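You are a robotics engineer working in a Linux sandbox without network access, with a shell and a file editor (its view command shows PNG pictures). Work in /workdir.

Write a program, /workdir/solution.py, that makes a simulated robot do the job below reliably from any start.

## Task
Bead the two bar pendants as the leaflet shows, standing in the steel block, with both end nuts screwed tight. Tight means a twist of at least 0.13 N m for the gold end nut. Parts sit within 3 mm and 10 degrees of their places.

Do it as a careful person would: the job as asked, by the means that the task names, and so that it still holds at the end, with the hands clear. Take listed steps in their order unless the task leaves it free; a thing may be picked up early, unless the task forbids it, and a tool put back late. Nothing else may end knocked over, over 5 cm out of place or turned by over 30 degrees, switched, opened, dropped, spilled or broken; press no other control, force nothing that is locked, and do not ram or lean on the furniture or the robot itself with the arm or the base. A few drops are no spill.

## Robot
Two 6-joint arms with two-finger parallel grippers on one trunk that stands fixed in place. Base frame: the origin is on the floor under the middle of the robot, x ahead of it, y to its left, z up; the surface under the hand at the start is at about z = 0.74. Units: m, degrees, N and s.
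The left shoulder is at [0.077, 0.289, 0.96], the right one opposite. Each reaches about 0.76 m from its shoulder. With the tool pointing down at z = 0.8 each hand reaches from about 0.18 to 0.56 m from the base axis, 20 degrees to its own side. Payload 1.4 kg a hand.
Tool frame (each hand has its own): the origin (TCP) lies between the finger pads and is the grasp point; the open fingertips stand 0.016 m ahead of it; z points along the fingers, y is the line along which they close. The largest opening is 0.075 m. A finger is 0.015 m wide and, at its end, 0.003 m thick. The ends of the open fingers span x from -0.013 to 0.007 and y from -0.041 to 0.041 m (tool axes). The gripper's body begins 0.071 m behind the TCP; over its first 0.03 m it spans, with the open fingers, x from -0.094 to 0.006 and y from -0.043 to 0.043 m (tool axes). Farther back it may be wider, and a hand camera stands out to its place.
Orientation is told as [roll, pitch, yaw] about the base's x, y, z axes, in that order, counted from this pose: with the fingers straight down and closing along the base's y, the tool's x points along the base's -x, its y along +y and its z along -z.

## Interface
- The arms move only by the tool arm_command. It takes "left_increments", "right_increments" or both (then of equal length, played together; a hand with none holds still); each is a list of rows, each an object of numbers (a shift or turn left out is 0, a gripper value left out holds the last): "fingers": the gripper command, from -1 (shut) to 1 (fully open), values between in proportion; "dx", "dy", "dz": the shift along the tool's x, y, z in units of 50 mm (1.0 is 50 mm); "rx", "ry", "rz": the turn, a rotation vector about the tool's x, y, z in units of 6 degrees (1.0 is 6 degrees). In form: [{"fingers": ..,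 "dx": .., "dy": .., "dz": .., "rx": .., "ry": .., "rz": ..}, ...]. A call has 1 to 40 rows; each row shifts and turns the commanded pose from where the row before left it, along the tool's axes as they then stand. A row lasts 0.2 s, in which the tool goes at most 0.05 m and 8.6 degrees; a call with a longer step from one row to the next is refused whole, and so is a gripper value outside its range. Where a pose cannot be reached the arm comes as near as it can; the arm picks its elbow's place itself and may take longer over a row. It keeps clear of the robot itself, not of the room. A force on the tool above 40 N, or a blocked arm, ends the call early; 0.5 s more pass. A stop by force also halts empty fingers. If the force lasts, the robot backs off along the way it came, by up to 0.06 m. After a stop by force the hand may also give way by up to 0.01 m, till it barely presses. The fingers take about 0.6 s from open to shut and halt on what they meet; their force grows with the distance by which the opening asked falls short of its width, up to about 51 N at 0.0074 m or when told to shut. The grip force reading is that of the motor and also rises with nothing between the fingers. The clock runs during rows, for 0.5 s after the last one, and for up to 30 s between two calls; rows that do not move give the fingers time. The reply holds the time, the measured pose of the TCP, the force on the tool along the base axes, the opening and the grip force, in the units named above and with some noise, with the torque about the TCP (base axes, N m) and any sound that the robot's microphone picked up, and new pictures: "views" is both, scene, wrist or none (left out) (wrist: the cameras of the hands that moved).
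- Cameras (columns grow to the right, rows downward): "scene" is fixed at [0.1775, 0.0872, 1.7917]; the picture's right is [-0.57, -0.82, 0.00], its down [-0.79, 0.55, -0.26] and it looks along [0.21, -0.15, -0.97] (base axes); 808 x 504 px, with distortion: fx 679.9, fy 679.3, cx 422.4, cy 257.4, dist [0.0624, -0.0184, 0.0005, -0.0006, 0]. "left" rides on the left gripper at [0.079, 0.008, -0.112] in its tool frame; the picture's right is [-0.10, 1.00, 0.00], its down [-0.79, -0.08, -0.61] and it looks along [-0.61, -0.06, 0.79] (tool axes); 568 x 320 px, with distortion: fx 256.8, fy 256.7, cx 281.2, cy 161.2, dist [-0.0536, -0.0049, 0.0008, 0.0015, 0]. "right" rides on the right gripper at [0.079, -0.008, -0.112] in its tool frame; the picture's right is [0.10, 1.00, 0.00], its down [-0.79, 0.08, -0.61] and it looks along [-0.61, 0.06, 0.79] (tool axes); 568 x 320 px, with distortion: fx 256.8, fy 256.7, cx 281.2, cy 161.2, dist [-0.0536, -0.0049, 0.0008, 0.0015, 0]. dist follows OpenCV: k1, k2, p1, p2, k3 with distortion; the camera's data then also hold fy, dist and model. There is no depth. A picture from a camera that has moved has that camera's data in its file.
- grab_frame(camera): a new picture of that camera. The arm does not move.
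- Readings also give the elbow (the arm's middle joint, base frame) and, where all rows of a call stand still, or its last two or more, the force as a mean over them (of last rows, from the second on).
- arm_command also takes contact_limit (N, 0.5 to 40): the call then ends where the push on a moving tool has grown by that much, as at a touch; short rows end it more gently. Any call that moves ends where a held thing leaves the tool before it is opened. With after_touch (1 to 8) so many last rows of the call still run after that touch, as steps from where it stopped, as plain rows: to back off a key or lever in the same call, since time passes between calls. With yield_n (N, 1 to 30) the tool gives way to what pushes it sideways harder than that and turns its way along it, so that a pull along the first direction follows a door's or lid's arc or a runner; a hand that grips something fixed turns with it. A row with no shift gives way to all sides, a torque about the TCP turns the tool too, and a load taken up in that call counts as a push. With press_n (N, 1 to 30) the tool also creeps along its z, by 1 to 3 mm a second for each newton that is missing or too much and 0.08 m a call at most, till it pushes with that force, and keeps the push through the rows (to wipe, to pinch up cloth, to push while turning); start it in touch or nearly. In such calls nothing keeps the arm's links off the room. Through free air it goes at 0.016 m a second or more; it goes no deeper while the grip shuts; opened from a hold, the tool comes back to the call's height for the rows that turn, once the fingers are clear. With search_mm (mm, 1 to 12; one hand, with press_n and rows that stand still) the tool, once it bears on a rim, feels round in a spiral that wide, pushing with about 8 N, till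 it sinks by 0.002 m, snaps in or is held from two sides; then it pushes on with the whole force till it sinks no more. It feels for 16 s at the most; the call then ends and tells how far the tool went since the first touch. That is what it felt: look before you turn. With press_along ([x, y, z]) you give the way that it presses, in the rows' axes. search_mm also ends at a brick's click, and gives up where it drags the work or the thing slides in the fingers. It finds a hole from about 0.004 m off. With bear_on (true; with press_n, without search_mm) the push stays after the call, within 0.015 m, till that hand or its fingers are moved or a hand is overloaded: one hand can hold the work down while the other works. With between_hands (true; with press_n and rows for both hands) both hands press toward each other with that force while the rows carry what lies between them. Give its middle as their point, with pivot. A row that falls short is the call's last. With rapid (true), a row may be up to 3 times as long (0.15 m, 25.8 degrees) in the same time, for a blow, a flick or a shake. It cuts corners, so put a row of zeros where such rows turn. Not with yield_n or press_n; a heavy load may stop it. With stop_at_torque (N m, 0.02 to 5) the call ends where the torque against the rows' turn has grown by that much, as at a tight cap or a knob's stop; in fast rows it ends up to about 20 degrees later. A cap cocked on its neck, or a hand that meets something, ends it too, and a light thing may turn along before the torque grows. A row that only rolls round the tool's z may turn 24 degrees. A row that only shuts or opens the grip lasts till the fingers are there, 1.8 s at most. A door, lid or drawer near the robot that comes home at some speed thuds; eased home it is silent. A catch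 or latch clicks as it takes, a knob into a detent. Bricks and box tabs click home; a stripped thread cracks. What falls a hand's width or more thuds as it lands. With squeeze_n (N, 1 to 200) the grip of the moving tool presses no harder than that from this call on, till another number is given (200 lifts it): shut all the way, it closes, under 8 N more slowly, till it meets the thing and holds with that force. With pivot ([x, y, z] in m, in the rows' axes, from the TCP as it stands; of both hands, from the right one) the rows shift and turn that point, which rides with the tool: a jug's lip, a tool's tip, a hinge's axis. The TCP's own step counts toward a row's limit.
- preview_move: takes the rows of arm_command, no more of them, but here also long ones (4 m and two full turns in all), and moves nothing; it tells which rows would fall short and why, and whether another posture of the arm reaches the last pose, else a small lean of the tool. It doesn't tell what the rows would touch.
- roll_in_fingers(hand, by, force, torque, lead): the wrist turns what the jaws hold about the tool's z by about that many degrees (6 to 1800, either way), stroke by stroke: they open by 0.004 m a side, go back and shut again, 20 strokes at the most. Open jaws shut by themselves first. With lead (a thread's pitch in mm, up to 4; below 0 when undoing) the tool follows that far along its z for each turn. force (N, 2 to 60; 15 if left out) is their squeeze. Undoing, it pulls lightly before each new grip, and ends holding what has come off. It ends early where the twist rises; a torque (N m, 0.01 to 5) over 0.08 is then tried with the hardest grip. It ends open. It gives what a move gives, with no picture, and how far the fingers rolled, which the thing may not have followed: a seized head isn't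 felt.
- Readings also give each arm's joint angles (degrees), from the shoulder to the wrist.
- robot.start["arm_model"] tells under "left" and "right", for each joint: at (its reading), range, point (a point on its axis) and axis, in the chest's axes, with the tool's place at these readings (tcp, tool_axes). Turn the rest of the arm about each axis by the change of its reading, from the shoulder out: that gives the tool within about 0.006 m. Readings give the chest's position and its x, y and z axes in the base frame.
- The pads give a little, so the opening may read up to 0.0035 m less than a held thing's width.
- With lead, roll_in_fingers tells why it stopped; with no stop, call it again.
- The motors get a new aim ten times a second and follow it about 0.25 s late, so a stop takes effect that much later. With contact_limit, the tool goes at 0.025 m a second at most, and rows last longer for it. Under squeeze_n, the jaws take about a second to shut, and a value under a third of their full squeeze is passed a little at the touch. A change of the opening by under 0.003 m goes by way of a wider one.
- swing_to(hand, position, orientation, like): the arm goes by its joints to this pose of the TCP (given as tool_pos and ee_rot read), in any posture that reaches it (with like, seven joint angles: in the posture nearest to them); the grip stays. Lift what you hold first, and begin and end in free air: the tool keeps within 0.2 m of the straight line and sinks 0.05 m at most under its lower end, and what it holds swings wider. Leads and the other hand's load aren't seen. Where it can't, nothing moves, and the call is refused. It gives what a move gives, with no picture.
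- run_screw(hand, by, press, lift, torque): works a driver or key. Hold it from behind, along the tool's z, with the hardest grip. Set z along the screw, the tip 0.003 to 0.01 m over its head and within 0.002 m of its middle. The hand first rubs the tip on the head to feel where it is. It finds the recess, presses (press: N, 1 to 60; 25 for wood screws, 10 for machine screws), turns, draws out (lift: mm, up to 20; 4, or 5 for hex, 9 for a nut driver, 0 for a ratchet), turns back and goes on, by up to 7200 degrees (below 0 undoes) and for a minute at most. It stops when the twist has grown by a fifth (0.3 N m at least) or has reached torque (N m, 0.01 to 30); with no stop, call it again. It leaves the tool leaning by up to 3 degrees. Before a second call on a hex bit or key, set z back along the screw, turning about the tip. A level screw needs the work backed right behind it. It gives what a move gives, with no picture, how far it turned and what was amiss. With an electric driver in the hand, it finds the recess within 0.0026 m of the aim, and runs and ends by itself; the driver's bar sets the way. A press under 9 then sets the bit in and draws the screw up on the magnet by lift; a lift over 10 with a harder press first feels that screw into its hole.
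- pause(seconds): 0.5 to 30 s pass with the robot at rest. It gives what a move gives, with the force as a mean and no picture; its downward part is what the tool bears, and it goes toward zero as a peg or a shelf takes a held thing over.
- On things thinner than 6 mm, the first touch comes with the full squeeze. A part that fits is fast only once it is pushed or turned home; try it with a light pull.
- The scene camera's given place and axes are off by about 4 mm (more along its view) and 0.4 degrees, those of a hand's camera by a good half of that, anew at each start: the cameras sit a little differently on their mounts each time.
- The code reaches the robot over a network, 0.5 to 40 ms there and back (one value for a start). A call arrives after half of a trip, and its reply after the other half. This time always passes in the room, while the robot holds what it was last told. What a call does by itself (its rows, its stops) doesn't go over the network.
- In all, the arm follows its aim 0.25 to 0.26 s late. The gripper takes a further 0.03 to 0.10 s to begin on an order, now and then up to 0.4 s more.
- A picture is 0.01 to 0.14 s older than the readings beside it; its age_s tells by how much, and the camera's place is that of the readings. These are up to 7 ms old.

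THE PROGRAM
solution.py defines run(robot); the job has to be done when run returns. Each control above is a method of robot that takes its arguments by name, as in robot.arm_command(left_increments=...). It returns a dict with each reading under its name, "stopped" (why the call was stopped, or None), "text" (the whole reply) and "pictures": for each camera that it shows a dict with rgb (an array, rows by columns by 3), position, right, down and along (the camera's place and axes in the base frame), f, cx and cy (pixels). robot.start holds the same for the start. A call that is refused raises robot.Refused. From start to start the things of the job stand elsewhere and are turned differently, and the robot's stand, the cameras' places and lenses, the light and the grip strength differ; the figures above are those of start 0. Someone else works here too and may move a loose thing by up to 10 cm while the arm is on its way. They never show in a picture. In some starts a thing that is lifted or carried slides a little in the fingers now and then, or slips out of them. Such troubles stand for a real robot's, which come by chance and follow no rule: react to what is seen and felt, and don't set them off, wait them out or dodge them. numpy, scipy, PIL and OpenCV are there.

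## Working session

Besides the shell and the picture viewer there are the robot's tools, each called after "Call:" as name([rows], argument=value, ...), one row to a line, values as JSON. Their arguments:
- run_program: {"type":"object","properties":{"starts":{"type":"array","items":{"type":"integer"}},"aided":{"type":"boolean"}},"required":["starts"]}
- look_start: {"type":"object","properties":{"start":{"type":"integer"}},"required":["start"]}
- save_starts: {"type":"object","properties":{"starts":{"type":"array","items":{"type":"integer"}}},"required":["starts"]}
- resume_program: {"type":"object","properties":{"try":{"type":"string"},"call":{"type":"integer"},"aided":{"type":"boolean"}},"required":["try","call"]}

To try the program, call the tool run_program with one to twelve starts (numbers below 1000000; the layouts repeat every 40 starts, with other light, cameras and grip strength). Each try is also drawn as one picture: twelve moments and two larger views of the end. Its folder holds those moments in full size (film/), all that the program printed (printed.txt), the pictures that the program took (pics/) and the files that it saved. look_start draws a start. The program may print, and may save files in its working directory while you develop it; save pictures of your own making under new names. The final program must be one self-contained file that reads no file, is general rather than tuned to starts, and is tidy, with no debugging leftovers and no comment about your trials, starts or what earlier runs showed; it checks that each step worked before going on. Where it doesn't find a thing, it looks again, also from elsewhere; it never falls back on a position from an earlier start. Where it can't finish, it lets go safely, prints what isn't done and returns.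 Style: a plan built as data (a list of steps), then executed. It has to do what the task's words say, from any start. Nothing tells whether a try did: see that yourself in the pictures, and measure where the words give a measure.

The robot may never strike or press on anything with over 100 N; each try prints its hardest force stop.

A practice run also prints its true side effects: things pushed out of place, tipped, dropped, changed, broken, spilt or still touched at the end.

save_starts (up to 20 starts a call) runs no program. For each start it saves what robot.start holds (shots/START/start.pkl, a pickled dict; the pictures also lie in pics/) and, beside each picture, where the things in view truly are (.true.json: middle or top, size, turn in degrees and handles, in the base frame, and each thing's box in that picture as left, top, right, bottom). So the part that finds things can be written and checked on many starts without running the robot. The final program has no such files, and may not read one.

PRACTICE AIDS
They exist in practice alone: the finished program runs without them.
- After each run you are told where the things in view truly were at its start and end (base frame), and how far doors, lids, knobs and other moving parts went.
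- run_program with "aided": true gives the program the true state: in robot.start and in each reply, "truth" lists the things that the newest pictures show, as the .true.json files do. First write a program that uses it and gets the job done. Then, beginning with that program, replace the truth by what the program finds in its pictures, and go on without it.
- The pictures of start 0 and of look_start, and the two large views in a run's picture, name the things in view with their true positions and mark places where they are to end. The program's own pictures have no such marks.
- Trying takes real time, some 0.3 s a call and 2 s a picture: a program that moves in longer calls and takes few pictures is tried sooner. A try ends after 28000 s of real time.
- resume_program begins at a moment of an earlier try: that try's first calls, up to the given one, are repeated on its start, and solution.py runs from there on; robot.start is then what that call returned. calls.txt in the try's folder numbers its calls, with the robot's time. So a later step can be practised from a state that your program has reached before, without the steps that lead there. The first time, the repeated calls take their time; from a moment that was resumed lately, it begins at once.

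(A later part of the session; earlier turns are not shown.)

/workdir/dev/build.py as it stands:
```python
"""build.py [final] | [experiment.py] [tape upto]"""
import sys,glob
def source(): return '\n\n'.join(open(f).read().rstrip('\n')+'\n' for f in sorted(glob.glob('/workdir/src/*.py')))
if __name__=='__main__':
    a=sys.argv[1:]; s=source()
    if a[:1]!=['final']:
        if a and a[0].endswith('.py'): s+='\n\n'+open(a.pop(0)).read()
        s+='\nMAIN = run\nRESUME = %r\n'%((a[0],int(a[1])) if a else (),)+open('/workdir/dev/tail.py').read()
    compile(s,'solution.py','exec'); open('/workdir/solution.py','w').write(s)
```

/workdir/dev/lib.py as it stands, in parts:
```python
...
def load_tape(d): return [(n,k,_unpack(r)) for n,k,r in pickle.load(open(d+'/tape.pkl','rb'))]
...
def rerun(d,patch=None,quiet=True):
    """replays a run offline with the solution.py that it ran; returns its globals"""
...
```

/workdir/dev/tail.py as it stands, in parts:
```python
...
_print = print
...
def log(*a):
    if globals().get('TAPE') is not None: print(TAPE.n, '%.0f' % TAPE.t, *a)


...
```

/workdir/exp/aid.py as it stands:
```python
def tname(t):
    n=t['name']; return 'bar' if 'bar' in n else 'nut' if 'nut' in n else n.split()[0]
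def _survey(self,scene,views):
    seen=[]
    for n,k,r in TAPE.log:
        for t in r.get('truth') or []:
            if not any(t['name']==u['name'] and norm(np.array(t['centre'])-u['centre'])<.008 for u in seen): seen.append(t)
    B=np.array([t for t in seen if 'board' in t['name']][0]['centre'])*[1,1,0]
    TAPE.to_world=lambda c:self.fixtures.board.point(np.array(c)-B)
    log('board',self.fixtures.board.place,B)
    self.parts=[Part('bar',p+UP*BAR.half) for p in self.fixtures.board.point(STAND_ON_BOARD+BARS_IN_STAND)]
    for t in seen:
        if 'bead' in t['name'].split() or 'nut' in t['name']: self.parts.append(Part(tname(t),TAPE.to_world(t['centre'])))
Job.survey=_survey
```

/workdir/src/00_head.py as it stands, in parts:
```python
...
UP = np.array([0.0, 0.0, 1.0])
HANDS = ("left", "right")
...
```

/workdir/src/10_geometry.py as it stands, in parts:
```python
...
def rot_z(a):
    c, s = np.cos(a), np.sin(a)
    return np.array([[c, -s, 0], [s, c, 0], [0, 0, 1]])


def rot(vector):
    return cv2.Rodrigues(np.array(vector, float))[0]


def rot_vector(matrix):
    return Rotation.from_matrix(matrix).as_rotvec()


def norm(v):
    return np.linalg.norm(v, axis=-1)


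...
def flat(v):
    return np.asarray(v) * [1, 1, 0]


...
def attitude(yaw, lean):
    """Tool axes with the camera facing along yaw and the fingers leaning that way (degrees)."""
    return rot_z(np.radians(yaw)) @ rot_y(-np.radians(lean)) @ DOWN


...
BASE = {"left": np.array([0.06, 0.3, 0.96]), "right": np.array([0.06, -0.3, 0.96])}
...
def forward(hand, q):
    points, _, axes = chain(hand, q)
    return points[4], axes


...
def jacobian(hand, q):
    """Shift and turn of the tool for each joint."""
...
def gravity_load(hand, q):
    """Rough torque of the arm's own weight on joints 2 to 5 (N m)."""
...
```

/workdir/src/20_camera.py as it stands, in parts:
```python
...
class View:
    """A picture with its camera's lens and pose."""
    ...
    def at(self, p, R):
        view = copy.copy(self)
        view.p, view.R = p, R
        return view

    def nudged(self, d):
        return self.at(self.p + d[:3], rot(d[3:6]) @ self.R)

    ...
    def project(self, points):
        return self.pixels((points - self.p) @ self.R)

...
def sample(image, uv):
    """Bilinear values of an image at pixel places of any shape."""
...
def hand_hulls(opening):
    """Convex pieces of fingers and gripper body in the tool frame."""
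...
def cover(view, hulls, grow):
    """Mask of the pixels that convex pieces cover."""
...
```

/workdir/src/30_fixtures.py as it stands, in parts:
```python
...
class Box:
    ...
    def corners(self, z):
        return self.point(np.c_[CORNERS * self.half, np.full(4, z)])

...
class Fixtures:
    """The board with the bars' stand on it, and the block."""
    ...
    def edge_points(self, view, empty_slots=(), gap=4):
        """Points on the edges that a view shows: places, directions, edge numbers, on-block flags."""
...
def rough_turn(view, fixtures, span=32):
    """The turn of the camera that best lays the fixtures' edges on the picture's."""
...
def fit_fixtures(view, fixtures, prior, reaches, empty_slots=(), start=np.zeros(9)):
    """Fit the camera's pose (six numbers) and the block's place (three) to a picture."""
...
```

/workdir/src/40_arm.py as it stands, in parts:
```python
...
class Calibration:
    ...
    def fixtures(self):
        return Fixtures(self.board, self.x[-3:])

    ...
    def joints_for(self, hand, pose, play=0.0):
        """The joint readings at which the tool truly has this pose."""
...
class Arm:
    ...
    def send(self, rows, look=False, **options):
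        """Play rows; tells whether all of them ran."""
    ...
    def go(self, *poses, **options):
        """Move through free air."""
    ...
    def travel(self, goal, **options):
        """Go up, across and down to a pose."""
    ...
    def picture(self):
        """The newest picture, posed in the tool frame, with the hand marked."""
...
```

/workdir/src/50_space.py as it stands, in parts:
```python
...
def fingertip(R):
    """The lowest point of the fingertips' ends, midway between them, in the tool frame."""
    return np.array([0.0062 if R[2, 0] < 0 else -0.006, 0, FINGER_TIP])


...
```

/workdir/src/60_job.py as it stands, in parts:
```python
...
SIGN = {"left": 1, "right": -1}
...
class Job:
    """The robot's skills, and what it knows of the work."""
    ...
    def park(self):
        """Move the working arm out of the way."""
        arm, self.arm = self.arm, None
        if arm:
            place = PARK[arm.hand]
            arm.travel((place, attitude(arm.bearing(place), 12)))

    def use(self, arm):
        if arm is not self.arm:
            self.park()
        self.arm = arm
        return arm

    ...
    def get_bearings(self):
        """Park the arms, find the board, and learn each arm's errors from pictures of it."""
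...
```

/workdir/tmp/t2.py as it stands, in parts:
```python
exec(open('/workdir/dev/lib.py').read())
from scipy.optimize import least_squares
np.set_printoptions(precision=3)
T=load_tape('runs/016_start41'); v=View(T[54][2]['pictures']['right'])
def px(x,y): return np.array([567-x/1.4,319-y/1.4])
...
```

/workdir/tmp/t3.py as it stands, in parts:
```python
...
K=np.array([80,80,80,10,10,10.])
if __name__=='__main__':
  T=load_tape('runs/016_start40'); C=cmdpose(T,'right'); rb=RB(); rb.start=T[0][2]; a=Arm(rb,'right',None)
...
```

```bash
cd /workdir && cat > dev/poses.py <<'E'
"""independent true poses of the tool for each hand picture of a run -> poses.pkl"""
exec(open('/workdir/dev/lib.py').read())
def poses(d):
    out=[]; S={}
    def patch(G):
        J=G['Job']; gb=J.get_bearings; rd=G['Arm'].read
        def read(self,reply):
            rd(self,reply); S[self.hand]=self
            if self.hand in (reply.get('pictures') or {}): out.append(dict(n=G['TAPE'].n,hand=self.hand,q=self.q.copy(),play=self.play.copy(),pic=reply['pictures'][self.hand],opening=self.opening,force=reply[self.hand+'_force']))
        G['Arm'].read=read
    G=rerun(d,patch); B=[t for n,k,r in G['TAPE'].log for t in r.get('truth') or [] if 'board' in t['name']][0]['centre']
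    F=Fixtures([B[0],B[1],0]); last={}
    for o in out:
        m=S[o['hand']].mount; v=View(o.pop('pic')).at(*m); v.hidden=cover(v,hand_hulls(o['opening']),4)
        p,R=forward(o['hand'],o['q']); best=None
        for guess in (np.zeros(3),last.get(o['hand'])):
            if guess is None: continue
            Rg=rot(guess)@R; w=v.at(p+Rg@m[0],Rg@m[1])
            try: turn=rough_turn(w,F,32)
            except Exception: continue
            w=w.nudged(np.r_[0,0,0,turn])
            dd,info,fits,edge=fit_fixtures(w,F,np.diag([.012]*3+[.05]*3+[1e-5]*3)**2,(10,8,6,4,3,2,2),HANDS)
            if best is None or fits.sum()>best[2].sum(): best=(w.nudged(dd),info,fits)
        if best is None: o['ok']=False; continue
        w,info,fits=best; Rt=w.R@m[1].T; pt=w.p-Rt@m[0]
        o.update(cam=(w.p,w.R),info=info[:6,:6],true=(pt,Rt),read=(p,R),fits=(fits.sum(),len(fits)),ok=fits.mean()>.6 if len(fits) else False,mount=m)
        if o['ok']: last[o['hand']]=rot_vector(Rt@R.T)
    pickle.dump(out,open(d+'/poses.pkl','wb')); return out
if __name__=='__main__':
    np.set_printoptions(precision=1,linewidth=200,floatmode='fixed')
    for d in sys.argv[1:]:
        for o in poses(d):
            if not o['ok'] or d!=sys.argv[1]: continue
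            A=rot_z(o['q'][0]); sd=np.sqrt(np.diag(np.linalg.inv(o['info']+np.diag([1e2]*3+[1]*3))))
            _print(o['n'],o['hand'][0],np.degrees(o['q']).round().astype(int),'dp',(o['true'][0]-o['read'][0])@A*1e3,'dr',np.degrees(rot_vector(o['true'][1]@o['read'][1].T)@A),'sd %.1f %.2f'%(norm(sd[:3])*1e3,np.degrees(norm(sd[3:]))),*o['fits'])
E
python3 dev/poses.py runs/020_start41 runs/020_start43 runs/020_start59
```

```text
0 l [-32  17  -3 -14   0  31] dp [ 1.36  2.47 -1.83] dr [-0.09 -1.53  2.23] sd 1.4 0.16 271 369
0 r [-33   5  11 -17  -1  32] dp [ 1.35 -7.31 -0.03] dr [ 1.81 -4.15  0.46] sd 2.2 0.23 242 243
6 l [-36  21  -2 -36   3  11] dp [-1.98 -1.32  1.26] dr [-0.50 -1.43  2.45] sd 0.9 0.13 337 342
7 l [-45  39 -21 -38  14  31] dp [-0.84 -1.77  0.18] dr [-0.45 -1.58  2.34] sd 0.5 0.10 355 357
8 l [-38  50 -42  -9   4 -25] dp [-1.01 -1.34 -1.34] dr [ 0.16 -1.38  2.99] sd 1.1 0.19 221 222
9 l [-28  48 -37  -8   8 -42] dp [-1.24 -1.87 -0.69] dr [-0.18 -1.65  2.86] sd 1.9 0.32 136 157
10 l [-14  46 -29  -9  15 -67] dp [  7.07 -12.18   7.55] dr [ 2.93 -0.55  1.82] sd 33.1 5.37 77 100
12 r [ 22  10  12 -39   1   3] dp [-0.68  5.27  5.01] dr [ 0.27 -3.83  0.56] sd 0.8 0.13 374 378
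13 r [ 34  26   2 -47 -10 -23] dp [0.25 6.85 3.97] dr [ 0.03 -3.32  0.68] sd 0.5 0.10 395 398
14 r [ 28  48 -37  -9  -6  31] dp [ 0.44  6.32 -2.00] dr [ 0.52 -3.63  0.08] sd 1.0 0.18 267 268
15 r [ 19  47 -31  -8 -15  70] dp [-0.99  5.69 -1.24] dr [ 1.14 -3.68  0.36] sd 1.3 0.23 183 205
16 r [  1  45 -26 -12 -16  78] dp [-0.10  0.08 -1.04] dr [ 1.65 -3.20  0.40] sd 2.4 0.44 161 171
17 r [ 39   4  31 -52   1   2] dp [2.46 7.87 3.20] dr [ 0.11 -3.70  0.74] sd 1.1 0.16 299 333
18 r [ 40  15  18 -50   1   1] dp [2.05 7.31 3.10] dr [ 0.06 -3.57  0.63] sd 0.9 0.14 347 356
19 r [ 40  24   5 -46   0   1] dp [1.75 7.18 3.08] dr [ 0.04 -3.55  0.75] sd 0.7 0.12 333 341
20 r [ 40  36 -13 -40   0   1] dp [1.58 7.14 2.82] dr [-0.09 -3.29  0.54] sd 0.7 0.14 289 296
21 r [ 41  47 -31 -33   0   1] dp [1.93 6.49 1.98] dr [-0.28 -3.41  0.43] sd 0.8 0.16 232 235
22 r [ 40  58 -53 -23   0   1] dp [5.07 8.82 6.50] dr [ 0.03 -4.25  0.89] sd 1.2 0.23 142 142
23 r [ 33  40 -31 -35   0   0] dp [0.72 7.80 4.63] dr [-0.15 -3.37  0.98] sd 2.0 0.30 102 102
24 r [ 32  26 -11 -42   0   1] dp [0.09 8.49 5.41] dr [-0.26 -3.48  0.68] sd 1.5 0.22 164 165
25 r [ 32  15   5 -46   0   1] dp [-0.49  8.81  6.01] dr [-0.21 -3.64  1.04] sd 1.1 0.17 228 228
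26 r [ 31   4  17 -48   1   2] dp [-0.45  8.66  6.27] dr [-0.16 -3.73  1.00] sd 1.1 0.16 288 294
27 r [ 31  -7  28 -48   1   2] dp [-0.69  9.13  7.16] dr [-0.12 -3.76  0.89] sd 1.1 0.15 338 341
28 r [ 32  14  13 -38   0   1] dp [1.01 7.35 2.51] dr [ 0.19 -3.73  0.46] sd 0.9 0.14 386 393
29 r [ 32  28  -5 -19  -1   1] dp [ 1.87  7.74 -1.63] dr [ 0.34 -3.89  0.12] sd 0.9 0.14 385 399
30 r [ 48  29  -3 -27  -9 -56] dp [ 3.52  9.54 -0.18] dr [ 0.09 -3.03  0.24] sd 0.7 0.10 433 446
31 r [ 40  30  -5 -30  -5 -27] dp [2.20 9.77 0.42] dr [-0.02 -3.40  0.55] sd 0.7 0.11 457 464
32 r [ 25  31  -6 -29   4  29] dp [0.50 6.91 0.24] dr [ 0.24 -4.26  0.50] sd 0.7 0.13 344 345
33 r [ 17  31  -7 -26   8  58] dp [-0.10  5.23  2.05] dr [ 0.50 -4.13  0.46] sd 0.7 0.14 236 245
34 r [  3  26   0 -26   8  72] dp [-0.74  1.45  2.11] dr [ 1.01 -4.47  0.49] sd 1.0 0.18 222 227
35 r [-12  27   0 -26   8  71] dp [ 0.29 -1.90  1.10] dr [ 1.49 -4.53  0.60] sd 1.2 0.21 208 232
37 l [-51   2  31 -52   0  -3] dp [-4.02 -3.23  4.17] dr [-0.50 -0.65  2.69] sd 2.1 0.23 272 283
38 l [-51  12  19 -51   0  -3] dp [-3.33 -3.30  2.88] dr [-0.48 -0.71  2.75] sd 1.4 0.19 281 282
39 l [-51  23   6 -48   1  -2] dp [-2.64 -2.76  1.38] dr [-0.44 -0.79  2.57] sd 1.1 0.16 297 299
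40 l [-51  34 -11 -42   0  -3] dp [-2.30 -3.45 -0.41] dr [-0.27 -0.82  2.55] sd 0.9 0.14 323 327
41 l [-51  44 -27 -35   1  -2] dp [-1.83 -2.61 -1.23] dr [-0.24 -0.92  2.59] sd 0.7 0.13 327 339
42 l [-51  54 -46 -27   1  -2] dp [-1.70 -5.11 -1.42] dr [-0.18 -0.86  2.30] sd 0.8 0.14 293 302
43 l [-43  38 -29 -36   0  -3] dp [-1.39 -5.04 -0.74] dr [-0.73 -1.02  2.07] sd 1.2 0.19 206 206
44 l [-43  24 -10 -42   0  -3] dp [-2.66 -4.41  1.55] dr [-0.76 -0.85  2.15] sd 1.3 0.19 250 251
45 l [-42  13   5 -46   0  -3] dp [-2.98 -5.19  3.02] dr [-0.84 -0.81  2.09] sd 1.4 0.19 280 282
46 l [-42   2  18 -48   0  -3] dp [-3.47 -4.25  3.61] dr [-0.76 -0.84  2.09] sd 1.7 0.21 281 282
47 l [-42  -9  29 -47   0  -3] dp [-3.01 -3.40  0.87] dr [-0.86 -1.25  1.95] sd 1.4 0.16 262 279
48 l [-43  13  13 -38   1  -2] dp [-1.95 -3.05 -0.46] dr [-0.02 -1.48  2.64] sd 1.1 0.16 279 281
49 l [-43  26  -5 -20   0  -3] dp [-1.75 -3.64 -1.50] dr [ 0.54 -1.74  2.58] sd 1.4 0.19 263 265
50 l [-27  28  -3 -29  -7 -60] dp [-2.28 -1.30  2.12] dr [-0.05 -0.72  2.58] sd 1.3 0.21 166 176
51 l [-35  28  -4 -32  -3 -31] dp [-2.24 -0.31 -0.12] dr [-0.25 -1.12  2.61] sd 1.1 0.17 238 245
52 l [-51  28  -5 -31   5  26] dp [-1.08 -2.08 -1.43] dr [ 0.21 -1.36  2.71] sd 1.0 0.12 374 390
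53 l [-58  27  -3 -28   8  54] dp [ 0.48 -2.62 -2.57] dr [ 0.53 -1.26  2.92] sd 0.9 0.11 319 365
54 l [ -3  23   3 -28  -8 -75] dp [-3.48 -2.85  2.20] dr [-0.25 -1.33  2.89] sd 1.9 0.31 114 173
```

```bash
cd /workdir && python3 dev/poses.py runs/020_start41 runs/015_start{16,18,20,27,31,37} runs/016_start{44,42,46} 2>&1 | grep -v dp | head; cat > tmp/ard.py <<'E'
exec(open('/workdir/dev/lib.py').read())
from scipy.optimize import minimize
from scipy.linalg import block_diag,cho_factor,cho_solve
def skew(v): return np.array([[0,-v[2],v[1]],[v[2],0,-v[0]],[-v[1],v[0],0]])
I3=np.eye(3);Z=np.zeros((3,3)); D=np.radians(1)
def blocks(o):
    q,h=o['q'],o['hand']; p,R=o['read']; A=rot_z(q[0]); J=jacobian(h,q); Jr=J*np.r_[0,0,0,1,1,1][:,None]; Jp=J-Jr
    dq=q-np.radians([0,30,0,-45,0,0]); g=np.r_[0,gravity_load(h,q),0]
    P=np.vstack([I3,Z])*1e-3; T=np.vstack([Z,I3])*D; x=(p-BASE[h]-[.35,0,-.1])
    b=dict(shift=P,tip=np.vstack([-skew(p-BASE[h]),I3])*D,turn=T,planeP=P@A,planeR=T@A,toolP=P@R,toolR=T@R,
      off=J*D,offR=Jr*D,offP=Jp*D,gain=J*dq*D,gainR=Jr*dq*D,gainP=Jp*dq*D,sag=J*g*D/5,sagR=Jr*g*D/5,sagP=Jp*g*D/5,
      play=J*o['play']*D,playR=Jr*o['play']*D,
      linP=np.hstack([P*v for v in dq]),linR=np.hstack([T*v for v in dq]),linPA=np.hstack([P@A*v for v in dq]),linRA=np.hstack([T@A*v for v in dq]),
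      posP=np.hstack([P*v/.3 for v in x]),posR=np.hstack([T*v/.3 for v in x]))
    return b
sets=[]
for f in sorted(glob.glob('/workdir/runs/*/poses.pkl')):
    L=pickle.load(open(f,'rb'))
    for h in HANDS:
        S=[]
        for o in L:
            if o['hand']!=h or not o['ok'] or o['fits'][0]<120 or o['fits'][0]<.75*o['fits'][1] or o['q'][2]<np.radians(-44): continue
            if S and norm(S[-1]['q']-o['q'])<.01: continue
            lever=o['cam'][0]-o['true'][0]; M=np.block([[I3,-skew(lever)],[Z,I3]])
            o['N']=np.linalg.inv(M.T@o['info']@M+np.diag([1/.02**2]*3+[1/.1**2]*3))
            if np.sqrt(np.trace(o['N'][:3,:3]))>.0035: continue
            o['y']=np.r_[o['true'][0]-o['read'][0],rot_vector(o['true'][1]@o['read'][1].T)]; o['b']=blocks(o); S.append(o)
        if len(S)>=4: sets.append((f,h,S[:30]))
names=list(sets[0][2][0]['b'])+['gpP','gpR','whiteP','whiteR','noise']
def kernels(S):
    K={n:(lambda X:X@X.T)(np.vstack([o['b'][n] for o in S])) for n in S[0]['b']}
    q=np.array([o['q'] for o in S]); G=np.exp(-.5*(norm(q[:,None]-q)/.6)**2); p=np.diag([1e-6]*3+[0]*3); r=np.diag([0]*3+[D*D]*3)
    K.update(gpP=np.kron(G,p),gpR=np.kron(G,r),whiteP=np.kron(np.eye(len(S)),p),whiteR=np.kron(np.eye(len(S)),r),noise=block_diag(*[o['N'] for o in S]))
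    return np.array([K[n] for n in names]),np.hstack([o['y'] for o in S])
KS=[kernels(S) for _,_,S in sets]
def fit(use):
    idx=[names.index(n) for n in use]
    def f(l):
        w=np.exp(2*l); t=0; g=np.zeros(len(l))
        for K,y in KS:
            Kk=K[idx]; C=np.tensordot(w,Kk,1)+1e-12*np.eye(len(y)); c=cho_factor(C); a=cho_solve(c,y); t+=.5*y@a+np.log(np.diag(c[0])).sum()
            W=cho_solve(c,np.eye(len(y)))-np.outer(a,a); g+=w*np.tensordot(Kk,W,2)
        return t,g
    s=minimize(f,np.full(len(idx),-.5),jac=True,method='L-BFGS-B',bounds=[(-5,4)]*len(idx),options=dict(maxiter=80))
    _print('%.1f'%s.fun,{n:round(float(np.exp(l)),2) for n,l in zip(use,s.x) if l>-4.2}); return s
if __name__=='__main__':
    _print(len(sets),sum(len(s[2]) for s in sets))
    base=['gpP','gpR','whiteP','whiteR','noise']
    fit(names); fit(['shift','tip','toolP','toolR','off','sag','play']+base)
    fit(['shift','turn','planeP','planeR','toolP','toolR','play','linP','linR']+base)
E
python3 tmp/ard.py
```

```text
Traceback (most recent call last):
  File "/workdir/dev/poses.py", line 32, in <module>
    for o in poses(d):
             ~~~~~^^^
  File "/workdir/dev/poses.py", line 11, in poses
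    G=rerun(d,patch); B=[t for n,k,r in G['TAPE'].log for t in r.get('truth') or [] if 'board' in t['name']][0]['centre']
  File "<string>", line 41, in rerun
  File "/workdir/dev/poses.py", line 6, in patch
    J=G['Job']; gb=J.get_bearings; rd=G['Arm'].read
      ~^^^^^^^
6 138
-4945.0 {'shift': 4.89, 'tip': 0.65, 'planeP': 0.05, 'toolR': 0.08, 'off': 1.23, 'sag': 1.76, 'play': 0.06, 'linR': 0.06, 'posP': 0.48, 'posR': 0.12, 'gpP': 0.25, 'gpR': 0.11, 'whiteP': 0.42, 'whiteR': 0.04, 'noise': 1.05}
-4942.0 {'shift': 4.93, 'tip': 0.72, 'toolR': 0.11, 'off': 1.26, 'sag': 1.96, 'play': 0.06, 'gpP': 0.26, 'gpR': 0.12, 'whiteP': 0.42, 'whiteR': 0.04, 'noise': 1.07}
-4792.3 {'shift': 2.88, 'turn': 0.27, 'planeP': 0.9, 'planeR': 1.22, 'toolP': 2.35, 'toolR': 0.9, 'play': 0.06, 'linP': 2.49, 'linR': 0.53, 'gpP': 0.8, 'gpR': 0.1, 'whiteP': 0.34, 'whiteR': 0.05, 'noise': 0.85}
```

```bash
cd /workdir && cat > exp/e13.py <<'E'
def run(robot):
    job=Job(robot); job.get_bearings(); B=job.fixtures.board
    for hand in ('right','left'):
        arm=job.use(job.arms[hand]); s=SIGN[hand]
        def pose(bear,r,z,lean,turn=0):
            b=np.radians(bear); return flat(BASE[hand])+r*np.array([np.cos(b),np.sin(b),0])+z*UP, attitude(bear+turn,lean)
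        b0=-s*66; arm.travel(pose(b0,.45,.885,15),opening=.075,look=True)
        for q3 in (-30,-42,-48,-54,-60,-65,-54,-42):
            for r in np.arange(.4,.7,.001):
                p=pose(b0,r,.885,15,s*45)
                if np.degrees(job.calibration.joints_for(hand,p)[2])<q3: break
            arm.go(p,look=True); a=np.degrees(arm.q)
            arm.send([{'dx':0.}]*4); b=np.degrees(arm.q); arm.read(robot.grab_frame(camera=hand))
            log(hand,q3,a,b-a,np.degrees(arm.last_aim-arm.q))
    job.park()
E
cat exp/aid.py exp/e13.py > tmp/e.py; python3 dev/build.py tmp/e.py
```

```text
(no output)
```

Call:
run_program(starts=[41,42], aided=true)

```text
start 41: the program ran to its end; ended at 55 s after 20 calls; force stops 0; side effects: none; picture: runs/021_start41/film.png
truly, at the start (base frame, m): gold pendant bar middle [0.525, -0.22, 0.79], turned -90.0 degrees; red bead middle [0.618, -0.09, 0.746], turned -127.0 degrees; white bead middle [0.395, -0.113, 0.756], turned -168.0 degrees; black bead middle [0.315, 0.095, 0.746], turned -108.0 degrees; white bead middle [0.507, 0.14, 0.756], turned 167.0 degrees; gold pendant bar middle [0.525, -0.28, 0.79], turned -90.0 degrees; green bead middle [0.548, 0.046, 0.756], turned -146.0 degrees; blue bead middle [0.54, 0.336, 0.746], turned 81.0 degrees; yellow bead middle [0.393, 0.002, 0.756], turned -8.0 degrees; blue bead middle [0.32, 0.158, 0.746], turned 32.0 degrees; gold end nut middle [0.557, -0.146, 0.758], turned 104.0 degrees; gold end nut middle [0.558, -0.32, 0.758], turned 8.0 degrees; purple bead middle [0.42, 0.172, 0.756], turned -90.0 degrees; steel beading block middle [0.485, -0.05, 0.763], turned -90.0 degrees; grey beading board middle [0.475, -0.05, 0.752], turned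 -90.0 degrees
truly, at the end (base frame, m): gold pendant bar middle [0.525, -0.22, 0.79], turned -90.0 degrees; red bead middle [0.618, -0.09, 0.746], turned -127.0 degrees; white bead middle [0.395, -0.113, 0.756], turned -168.0 degrees; black bead middle [0.315, 0.095, 0.746], turned -108.0 degrees; white bead middle [0.507, 0.14, 0.756], turned 167.0 degrees; gold pendant bar middle [0.525, -0.28, 0.79], turned -90.0 degrees; green bead middle [0.548, 0.046, 0.756], turned -146.0 degrees; blue bead middle [0.54, 0.336, 0.746], turned 81.0 degrees; yellow bead middle [0.393, 0.002, 0.756], turned -8.0 degrees; blue bead middle [0.32, 0.158, 0.746], turned 32.0 degrees; gold end nut middle [0.557, -0.146, 0.758], turned 104.0 degrees; gold end nut middle [0.558, -0.32, 0.758], turned 8.0 degrees; purple bead middle [0.42, 0.172, 0.756], turned -90.0 degrees; pink bead middle [0.475, 0.22, 0.756], turned -90.0 degrees; steel beading block middle [0.485, -0.05, 0.763], turned -90.0 degrees; grey beading board middle [0.475, -0.05, 0.752], turned -90.0 degrees
bot.grab_frame(camera=hand))
                                                  ~~~~~~~~^^^^^^^^^^^^^^^^^^^^^^^^^^^^^^^
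  File "solution.py", line 738, in read
    coarse = np.delete(reply[hand + "_joint angles"], 2)
                       ~~~~~^^^^^^^^^^^^^^^^^^^^^^^^
KeyError: 'right_joint angles'

calls 20 pictures 14

start 42: the program ran to its end; ended at 56 s after 20 calls; force stops 0; side effects: none; picture: runs/021_start42/film.png
truly, at the start (base frame, m): gold pendant bar middle [0.425, -0.17, 0.79], turned -90.0 degrees; red bead middle [0.222, 0.21, 0.746], turned 48.0 degrees; white bead middle [0.465, 0.211, 0.756], turned 78.0 degrees; black bead middle [0.48, 0.259, 0.756], turned -34.0 degrees; white bead middle [0.535, -0.05, 0.746], turned 58.0 degrees; gold pendant bar middle [0.425, -0.23, 0.79], turned -90.0 degrees; green bead middle [0.41, 0.3, 0.756], turned 91.0 degrees; blue bead middle [0.224, 0.008, 0.746], turned 118.0 degrees; yellow bead middle [0.22, 0.109, 0.746], turned -153.0 degrees; blue bead middle [0.506, 0.09, 0.746], turned 83.0 degrees; gold end nut middle [0.377, -0.091, 0.758], turned -172.0 degrees; gold end nut middle [0.387, -0.307, 0.758], turned 113.0 degrees; purple bead middle [0.32, 0.222, 0.756], turned -90.0 degrees; steel beading block middle [0.385, 0.0, 0.763], turned -90.0 degrees; grey beading board middle [0.375, 0.0, 0.752], turned -90.0 degrees; pink bead middle [0.375, 0.27, 0.756], turned -90.0 degrees
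truly, at the end (base frame, m): gold pendant bar middle [0.425, -0.17, 0.79], turned -90.0 degrees; red bead middle [0.222, 0.21, 0.746], turned 48.0 degrees; white bead middle [0.465, 0.211, 0.756], turned 78.0 degrees; black bead middle [0.48, 0.259, 0.756], turned -34.0 degrees; white bead middle [0.535, -0.05, 0.746], turned 58.0 degrees; gold pendant bar middle [0.425, -0.23, 0.79], turned -90.0 degrees; green bead middle [0.41, 0.3, 0.756], turned 91.0 degrees; blue bead middle [0.224, 0.008, 0.746], turned 118.0 degrees; yellow bead middle [0.22, 0.109, 0.746], turned -153.0 degrees; blue bead middle [0.506, 0.09, 0.746], turned 83.0 degrees; gold end nut middle [0.377, -0.091, 0.758], turned -172.0 degrees; gold end nut middle [0.387, -0.307, 0.758], turned 113.0 degrees; purple bead middle [0.32, 0.222, 0.756], turned -90.0 degrees; steel beading block middle [0.385, 0.0, 0.763], turned -90.0 degrees; pink bead middle [0.375, 0.27, 0.756], turned -90.0 degrees; grey beading board middle [0.375, 0.0, 0.752], turned -90.0 degrees
bot.grab_frame(camera=hand))
                                                  ~~~~~~~~^^^^^^^^^^^^^^^^^^^^^^^^^^^^^^^
  File "solution.py", line 738, in read
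    coarse = np.delete(reply[hand + "_joint angles"], 2)
                       ~~~~~^^^^^^^^^^^^^^^^^^^^^^^^
KeyError: 'right_joint angles'

calls 20 pictures 14
```

```bash
cd /workdir && grep -v -E "look|board" runs/021_start41/log.txt | cut -c1-170; python3 dev/poses.py runs/021_start41 | tail -32;  python3 dev/poses.py runs/021_start42 | tail -32
```

```text
Traceback (most recent call last):
  File "solution.py", line 1560, in run
    MAIN(TAPE)
    ~~~~^^^^^^
  File "solution.py", line 1483, in run
    arm.send([{'dx':0.}]*4); b=np.degrees(arm.q); arm.read(robot.grab_frame(camera=hand))
                                                  ~~~~~~~~^^^^^^^^^^^^^^^^^^^^^^^^^^^^^^^
  File "solution.py", line 738, in read
    coarse = np.delete(reply[hand + "_joint angles"], 2)
                       ~~~~~^^^^^^^^^^^^^^^^^^^^^^^^
KeyError: 'right_joint angles'

  end: KeyError('right_joint angles')
0 l [-32  17  -3 -14   0  31] dp [ 0.74  3.75 -3.40] dr [-0.16 -1.73  2.15] sd 1.4 0.16 270 368
0 r [-33   5  11 -17  -1  32] dp [ 1.36 -7.32 -0.04] dr [ 1.82 -4.15  0.46] sd 2.2 0.23 242 243
6 l [-36  20  -2 -36   3  11] dp [-1.82 -1.51  1.16] dr [-0.52 -1.44  2.43] sd 0.9 0.13 336 341
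7 l [-45  39 -21 -38  15  31] dp [-0.74 -1.54 -0.06] dr [-0.44 -1.61  2.31] sd 0.5 0.10 357 359
8 l [-38  52 -44  -7   4 -25] dp [-0.62 -1.22 -1.36] dr [ 0.12 -1.43  2.99] sd 1.1 0.19 216 220
9 l [-28  48 -37  -8   8 -39] dp [-1.96  0.30 -3.96] dr [-1.15 -1.99  3.20] sd 1.8 0.31 121 156
10 l [-14  46 -28 -10  16 -68] dp [  7.71 -13.11   7.52] dr [ 3.15 -0.30  1.84] sd 36.8 5.97 81 99
12 r [ 22  10  12 -39   1   3] dp [-0.75  5.73  5.02] dr [ 0.31 -3.87  0.57] sd 0.8 0.13 376 378
13 r [ 34  27   2 -48 -10 -22] dp [0.12 6.26 3.99] dr [ 0.07 -3.30  0.62] sd 0.5 0.10 395 399
14 r [ 29  49 -38  -8  -6  34] dp [ 0.41  6.54 -2.18] dr [ 0.62 -3.67  0.11] sd 1.0 0.18 258 260
15 r [ 18  47 -32  -8 -13  64] dp [-0.84  5.18 -1.39] dr [ 1.08 -3.70  0.23] sd 1.2 0.22 197 214
16 r [  1  46 -27 -11 -16  78] dp [ 0.68  0.81 -1.37] dr [ 1.71 -3.11  0.45] sd 2.4 0.44 158 170
17 r [ 64  41 -20 -33   0   2] dp [0.31 8.98 1.67] dr [ 0.46 -3.10  0.94] sd 1.5 0.22 146 149
18 r [ 64  47 -31 -24 -11 -42] dp [ 6.26 13.21 -2.34] dr [-0.01 -2.45  0.84] sd 1.3 0.17 308 356
  end: KeyError('right_joint angles')
0 l [-25   5   2  -8   0  25] dp [-0.27  4.28 -0.37] dr [-0.91  1.61  1.27] sd 1.3 0.17 343 411
0 r [ 44  17  -8  -9   0 -44] dp [-0.59  2.25  0.49] dr [ 1.13 -0.05 -1.18] sd 1.0 0.13 416 440
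6 l [-42  -2  26 -40   4  16] dp [-5.14  6.02 -3.05] dr [-0.88  2.00  0.99] sd 0.8 0.13 346 351
7 l [-52  12  18 -52  17  38] dp [-5.97  7.85 -4.99] dr [-0.77  2.13  0.73] sd 0.5 0.10 355 363
8 l [-46  45 -29  -8  11 -42] dp [-4.13  7.80 -1.39] dr [-0.97  1.57  1.94] sd 1.4 0.28 157 165
9 l [-32  26   1 -22  15 -58] dp [-6.38  5.80 -5.33] dr [-2.37  0.62  2.17] sd 3.2 0.56 99 117
10 l [ -9  18  13 -28  17 -72] dp [  0.86 -13.75   6.66] dr [2.30 1.45 0.89] sd 29.9 4.73 74 99
12 r [ 41  -5  28 -40  -4 -15] dp [-3.06  1.59 -0.02] dr [ 1.39 -0.20 -0.46] sd 0.9 0.13 364 375
13 r [ 52  17  13 -47 -18 -39] dp [-3.59 -0.58 -2.41] dr [ 1.23  0.23 -0.42] sd 0.6 0.10 368 384
14 r [ 44  43 -29  -8  -9  32] dp [-1.24 -1.08 -3.33] dr [ 1.77 -0.20 -1.33] sd 1.2 0.23 177 180
15 r [ 33  29  -2 -18 -15  56] dp [-2.43  0.72 -2.82] dr [ 2.07 -0.59 -1.36] sd 1.3 0.24 176 194
16 r [ 11  21  10 -24 -17  69] dp [ 0.19  1.21 -5.80] dr [ 3.19  0.10 -1.66] sd 3.0 0.54 120 166
17 r [ 66  43 -26 -32  -2   1] dp [-2.91 -1.81 -4.88] dr [ 1.02  0.68 -0.83] sd 1.0 0.19 178 195
18 r [ 65  46 -31 -26 -12 -43] dp [-3.18  0.22 -4.95] dr [ 1.20  0.65 -0.35] sd 0.7 0.13 333 348
```

```bash
cd /workdir && sed -i "s/arm.send(\[{'dx':0.}\]\*4); b=np.degrees(arm.q); arm.read(robot.grab_frame(camera=hand))/arm.send([{'dx':0.}]*4,look=True); b=np.degrees(arm.q)/" exp/e13.py && cat exp/aid.py exp/e13.py > tmp/e.py; python3 dev/build.py tmp/e.py
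```

```text
(no output)
```

Call:
run_program(starts=[41], aided=true)

```text
start 41: the program ran to its end; ended at 114 s after 52 calls; force stops 0; side effects: none; picture: runs/022_start41/film.png
truly, at the start (base frame, m): gold pendant bar middle [0.525, -0.22, 0.79], turned -90.0 degrees; red bead middle [0.618, -0.09, 0.746], turned -127.0 degrees; white bead middle [0.395, -0.113, 0.756], turned -168.0 degrees; black bead middle [0.315, 0.095, 0.746], turned -108.0 degrees; white bead middle [0.507, 0.14, 0.756], turned 167.0 degrees; gold pendant bar middle [0.525, -0.28, 0.79], turned -90.0 degrees; green bead middle [0.548, 0.046, 0.756], turned -146.0 degrees; blue bead middle [0.54, 0.336, 0.746], turned 81.0 degrees; yellow bead middle [0.393, 0.002, 0.756], turned -8.0 degrees; blue bead middle [0.32, 0.158, 0.746], turned 32.0 degrees; gold end nut middle [0.557, -0.146, 0.758], turned 104.0 degrees; gold end nut middle [0.558, -0.32, 0.758], turned 8.0 degrees; purple bead middle [0.42, 0.172, 0.756], turned -90.0 degrees; steel beading block middle [0.485, -0.05, 0.763], turned -90.0 degrees; grey beading board middle [0.475, -0.05, 0.752], turned -90.0 degrees
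truly, at the end (base frame, m): gold pendant bar middle [0.525, -0.22, 0.79], turned -90.0 degrees; red bead middle [0.618, -0.09, 0.746], turned -127.0 degrees; white bead middle [0.395, -0.113, 0.756], turned -168.0 degrees; black bead middle [0.315, 0.095, 0.746], turned -108.0 degrees; white bead middle [0.507, 0.14, 0.756], turned 167.0 degrees; gold pendant bar middle [0.525, -0.28, 0.79], turned -90.0 degrees; green bead middle [0.548, 0.046, 0.756], turned -146.0 degrees; blue bead middle [0.54, 0.336, 0.746], turned 81.0 degrees; yellow bead middle [0.393, 0.002, 0.756], turned -8.0 degrees; blue bead middle [0.32, 0.158, 0.746], turned 32.0 degrees; gold end nut middle [0.557, -0.146, 0.758], turned 104.0 degrees; gold end nut middle [0.558, -0.32, 0.758], turned 8.0 degrees; purple bead middle [0.42, 0.172, 0.756], turned -90.0 degrees; pink bead middle [0.475, 0.22, 0.756], turned -90.0 degrees
calls 52 pictures 45
```

```bash
cd /workdir && grep -v -E "look|board" runs/022_start41/log.txt | cut -c1-170; python3 dev/poses.py runs/022_start41 | tail -34
```

```text
19 55 right -30 [ 63.75  47.19 -31.1  -24.12 -10.2  -42.08] [-0.03  0.   -0.   -0.    0.01  0.01] [-0.19  0.31  0.18 -0.16 -0.62 -0.52]
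21 58 right -42 [ 64.11  53.52 -42.92 -18.83 -10.3  -42.5 ] [0. 0. 0. 0. 0. 0.] [ 0.2   0.58 -0.1  -0.07 -0.56 -0.22]
23 61 right -48 [ 63.82  56.12 -47.9  -16.72 -10.29 -42.43] [-0.02  0.01 -0.01 -0.02 -0.    0.01] [-0.14  0.84 -0.53  0.32 -0.57  0.4 ]
25 64 right -54 [ 64.12  59.31 -54.03 -13.65 -10.29 -42.39] [0. 0. 0. 0. 0. 0.] [ 0.26  1.23 -1.18  0.45 -0.58  0.08]
27 66 right -60 [ 64.03  63.53 -62.58  -9.59 -10.3  -42.57] [-0.    0.02  0.01  0.   -0.    0.  ] [ 0.08  0.43  0.69 -0.39 -0.58 -0.16]
29 69 right -65 [ 64.14  65.07 -65.09  -8.44 -10.32 -42.4 ] [0. 0. 0. 0. 0. 0.] [ 0.27  1.86 -2.55  1.31 -0.56  0.31]
31 72 right -54 [ 63.83  59.45 -53.23 -14.09 -10.29 -42.29] [ 0.   -0.01 -0.38  0.2   0.    0.02] [-0.13 -0.42 -0.64  0.21 -0.59 -0.03]
33 75 right -42 [ 64.1   54.6  -44.51 -17.89 -10.33 -42.33] [ 0.01 -0.    0.    0.01  0.   -0.  ] [ 0.2  -1.97  2.23 -1.43 -0.53 -0.38]
37 90 left -30 [-65.12  46.23 -30.37 -24.28  10.46  41.4 ] [ 0.01 -0.   -0.02 -0.01  0.   -0.  ] [ 0.12  0.8  -0.65  0.36  0.26  0.39]
39 92 left -42 [-65.53  53.01 -42.59 -18.79   9.77  41.6 ] [-0.02 -0.01 -0.   -0.01  0.03  0.01] [-0.29  0.88 -0.71  0.32 -0.31  0.22]
41 95 left -48 [-65.67  55.41 -47.12 -16.84  10.47  41.42] [-0.01  0.01 -0.03  0.   -0.    0.  ] [-0.07  1.46 -1.68  0.9   0.24 -0.7 ]
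43 98 left -54 [-65.37  59.33 -54.41 -13.42   9.99  41.07] [-0.01 -0.01 -0.01 -0.02  0.03  0.  ] [ 0.33  1.31 -1.45  0.85 -0.52 -0.35]
45 101 left -60 [-65.48  62.91 -61.37  -9.87  10.31  41.63] [-0.04 -0.01 -0.02 -0.    0.    0.07] [ 0.12  0.51  0.21 -0.14  0.16  0.15]
47 103 left -65 [-65.6   64.89 -65.2   -7.91  10.29  41.31] [0. 0. 0. 0. 0. 0.] [-0.08  1.25 -1.3   0.52  0.26 -0.57]
49 106 left -54 [-65.3   59.91 -53.43 -13.73  10.18  41.08] [-0.04 -0.21  0.01  0.01  0.02  0.01] [ 0.04 -0.72 -1.21  0.22  0.08 -0.37]
51 109 left -42 [-65.62  53.7  -43.4  -18.7    9.86  41.65] [-0.02 -0.    0.    0.01  0.01  0.01] [-0.2  -1.37  0.91 -0.52 -0.37  0.15]
17 r [ 64  40 -19 -33   0   2] dp [ 6.30 11.72 -1.28] dr [-0.15 -2.79  0.67] sd 1.5 0.22 134 142
18 r [ 64  47 -31 -24 -10 -42] dp [ 5.25 13.78 -2.22] dr [ 0.04 -2.59  1.00] sd 1.2 0.17 310 355
19 r [ 64  47 -31 -24 -10 -42] dp [ 5.44 13.88 -2.26] dr [ 0.02 -2.59  0.98] sd 1.2 0.17 310 355
20 r [ 64  54 -43 -19 -10 -43] dp [ 5.85 10.91 -3.26] dr [-0.05 -2.55  0.67] sd 1.4 0.20 293 340
21 r [ 64  54 -43 -19 -10 -43] dp [ 5.84 10.89 -3.30] dr [-0.06 -2.59  0.69] sd 1.4 0.20 290 340
22 r [ 64  56 -48 -17 -10 -42] dp [ 5.60 13.43 -3.81] dr [-0.08 -2.59  0.90] sd 1.4 0.20 287 336
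23 r [ 64  56 -48 -17 -10 -42] dp [ 5.60 13.56 -3.59] dr [-0.06 -2.55  0.90] sd 1.4 0.20 288 336
24 r [ 64  59 -54 -14 -10 -42] dp [ 1.15 10.92  0.09] dr [ 0.40 -2.70  0.79] sd 1.8 0.23 295 333
25 r [ 64  59 -54 -14 -10 -42] dp [ 1.03 10.96  0.25] dr [ 0.42 -2.72  0.80] sd 1.8 0.23 298 333
26 r [ 64  64 -63 -10 -10 -43] dp [ 5.10 11.58 -4.08] dr [-0.10 -2.67  0.81] sd 1.4 0.20 283 328
27 r [ 64  64 -63 -10 -10 -43] dp [ 5.38 11.72 -3.87] dr [-0.08 -2.63  0.78] sd 1.4 0.20 282 327
28 r [ 64  65 -65  -8 -10 -42] dp [ 4.81 10.75 -4.31] dr [-0.09 -2.57  0.65] sd 1.4 0.21 276 324
29 r [ 64  65 -65  -8 -10 -42] dp [ 5.00 10.85 -4.30] dr [-0.09 -2.54  0.63] sd 1.4 0.21 271 324
30 r [ 64  59 -53 -14 -10 -42] dp [ -1.80  13.05 -12.64] dr [-0.16 -0.75  0.90] sd 1.4 0.20 288 339
31 r [ 64  59 -54 -14 -10 -42] dp [ 5.60 13.21 -4.31] dr [-0.14 -2.57  0.87] sd 1.4 0.20 283 331
32 r [ 64  55 -45 -18 -10 -42] dp [ 0.80 12.15  1.98] dr [ 0.50 -2.42  0.50] sd 1.5 0.22 300 345
33 r [ 64  55 -45 -18 -10 -42] dp [ 5.74 10.67 -4.33] dr [-0.09 -2.47  0.70] sd 1.4 0.20 287 339
35 l [-66  38 -17 -35   1  -3] dp [-1.32 -3.91 -2.56] dr [ 0.06 -0.45  2.82] sd 1.3 0.19 282 286
36 l [-65  46 -30 -24  10  41] dp [-0.46 -5.00 -4.05] dr [ 0.40 -1.12  2.23] sd 1.5 0.19 286 331
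37 l [-65  46 -30 -24  10  41] dp [-0.40 -4.99 -4.13] dr [ 0.40 -1.10  2.25] sd 1.5 0.18 287 332
38 l [-66  53 -43 -19  10  42] dp [ 1.82 -3.03 -3.67] dr [ 0.43 -0.89  2.95] sd 1.7 0.21 341 346
39 l [-66  53 -43 -19  10  42] dp [-0.39 -1.93 -4.88] dr [ 0.46 -1.12  2.58] sd 1.6 0.20 301 344
40 l [-66  55 -47 -17  10  41] dp [ 4.03 -4.54 -3.38] dr [ 0.30 -0.68  3.30] sd 1.5 0.19 308 354
41 l [-66  55 -47 -17  10  41] dp [ 4.08 -4.52 -3.48] dr [ 0.31 -0.66  3.30] sd 1.6 0.19 308 355
42 l [-65  59 -54 -13  10  41] dp [ 0.25 -4.90 -4.84] dr [ 0.44 -1.11  2.35] sd 1.6 0.20 317 361
43 l [-65  59 -54 -13  10  41] dp [-0.67 -4.57 -5.30] dr [ 0.43 -1.17  2.23] sd 1.5 0.19 314 360
44 l [-65  63 -61 -10  10  42] dp [ 2.07 -5.02 -3.98] dr [ 0.32 -0.90  2.74] sd 1.6 0.20 360 363
45 l [-66  63 -61 -10  10  42] dp [ 4.15 -5.68 -3.58] dr [ 0.34 -0.66  3.05] sd 1.5 0.18 323 364
46 l [-66  65 -65  -8  10  41] dp [-0.06 -2.91 -5.29] dr [ 0.39 -1.12  2.55] sd 1.5 0.19 319 366
47 l [-66  65 -65  -8  10  41] dp [-0.35 -2.84 -5.37] dr [ 0.40 -1.15  2.51] sd 1.5 0.19 321 366
48 l [-65  60 -53 -14  10  41] dp [ 3.42 -7.46 -5.57] dr [ 0.48 -0.40  2.98] sd 1.5 0.18 306 349
49 l [-65  60 -53 -14  10  41] dp [ 3.25 -6.89 -4.44] dr [ 0.44 -0.62  2.93] sd 1.5 0.19 315 351
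50 l [-66  54 -43 -19  10  42] dp [ 3.84 -4.58 -3.76] dr [ 0.43 -0.52  3.23] sd 1.6 0.19 305 347
51 l [-66  54 -43 -19  10  42] dp [ 3.98 -4.61 -3.76] dr [ 0.43 -0.51  3.25] sd 1.6 0.19 303 348
```

```bash
cd /workdir
cat > tmp/t.py <<'E'
exec(open('/workdir/dev/lib.py').read())
from collections import defaultdict
st=defaultdict(list)
for d in ('020_start41','020_start43','020_start59','021_start42'):
    d='runs/'+d; T=load_tape(d); B=[t for n,k,r in T for t in r.get('truth') or [] if 'board' in t['name']][0]['centre']; F=Fixtures([B[0],B[1],0])
    for o in pickle.load(open(d+'/poses.pkl','rb')):
        if not o['ok'] or o['fits'][0]<.93*o['fits'][1]: continue
        v=View(T[o['n']][2]['pictures'][o['hand']]).at(*o['mount']); v.hidden=cover(v,hand_hulls(o['opening']),4); v=v.at(*o['cam'])
        pts,along,edge,_=F.edge_points(v,HANDS); uv=v.project(pts); g=np.log(v.rgb.astype(np.float32)+10).mean(2)
        for k,box in enumerate([F.board,F.stand,F.block]):
            top=box.corners(box.top); facing=[np.cross(top[(i+1)%4]-top[i],UP)@(v.p-top[i])>0 for i in range(4)]
            for e in np.unique(edge[edge//20==k]):
                m=edge==e; i=e%20
                kind=('top-side' if facing[i] else 'top-far') if i<4 else 'foot' if i<4+sum(facing) else 'upright'
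                n=along[m][:,::-1]*[-1,1]; s=(sample(g,uv[m]+1.5*n)-sample(g,uv[m]-1.5*n))[:,0]
                if m.sum()>4: st[(['board','stand','block'][k],kind)].append(np.median(s))
for k,v in sorted(st.items()): _print(k,len(v),np.percentile(v,[0,5,25,50,75,95,100]))
E
python3 tmp/t.py
```

```text
('block', 'foot') 184 [-0.4  -0.12  0.04  0.14  0.22  0.27  0.31]
('block', 'top-far') 251 [-0.66 -0.34 -0.1  -0.02  0.03  0.1   0.21]
('block', 'top-side') 190 [-0.63 -0.49 -0.4  -0.33 -0.24 -0.13 -0.05]
('board', 'foot') 111 [0.14 0.19 0.29 0.35 0.43 0.56 0.64]
('board', 'top-far') 305 [0.1  0.16 0.27 0.31 0.33 0.36 0.46]
('board', 'top-side') 112 [-0.54 -0.48 -0.35 -0.29 -0.2   0.14  0.18]
('stand', 'foot') 102 [-0.36  0.12  0.31  0.34  0.39  0.46  0.5 ]
('stand', 'top-far') 107 [-0.26 -0.13 -0.02  0.02  0.03  0.05  0.21]
('stand', 'top-side') 102 [-0.58 -0.51 -0.4  -0.36 -0.34 -0.26  0.05]
```

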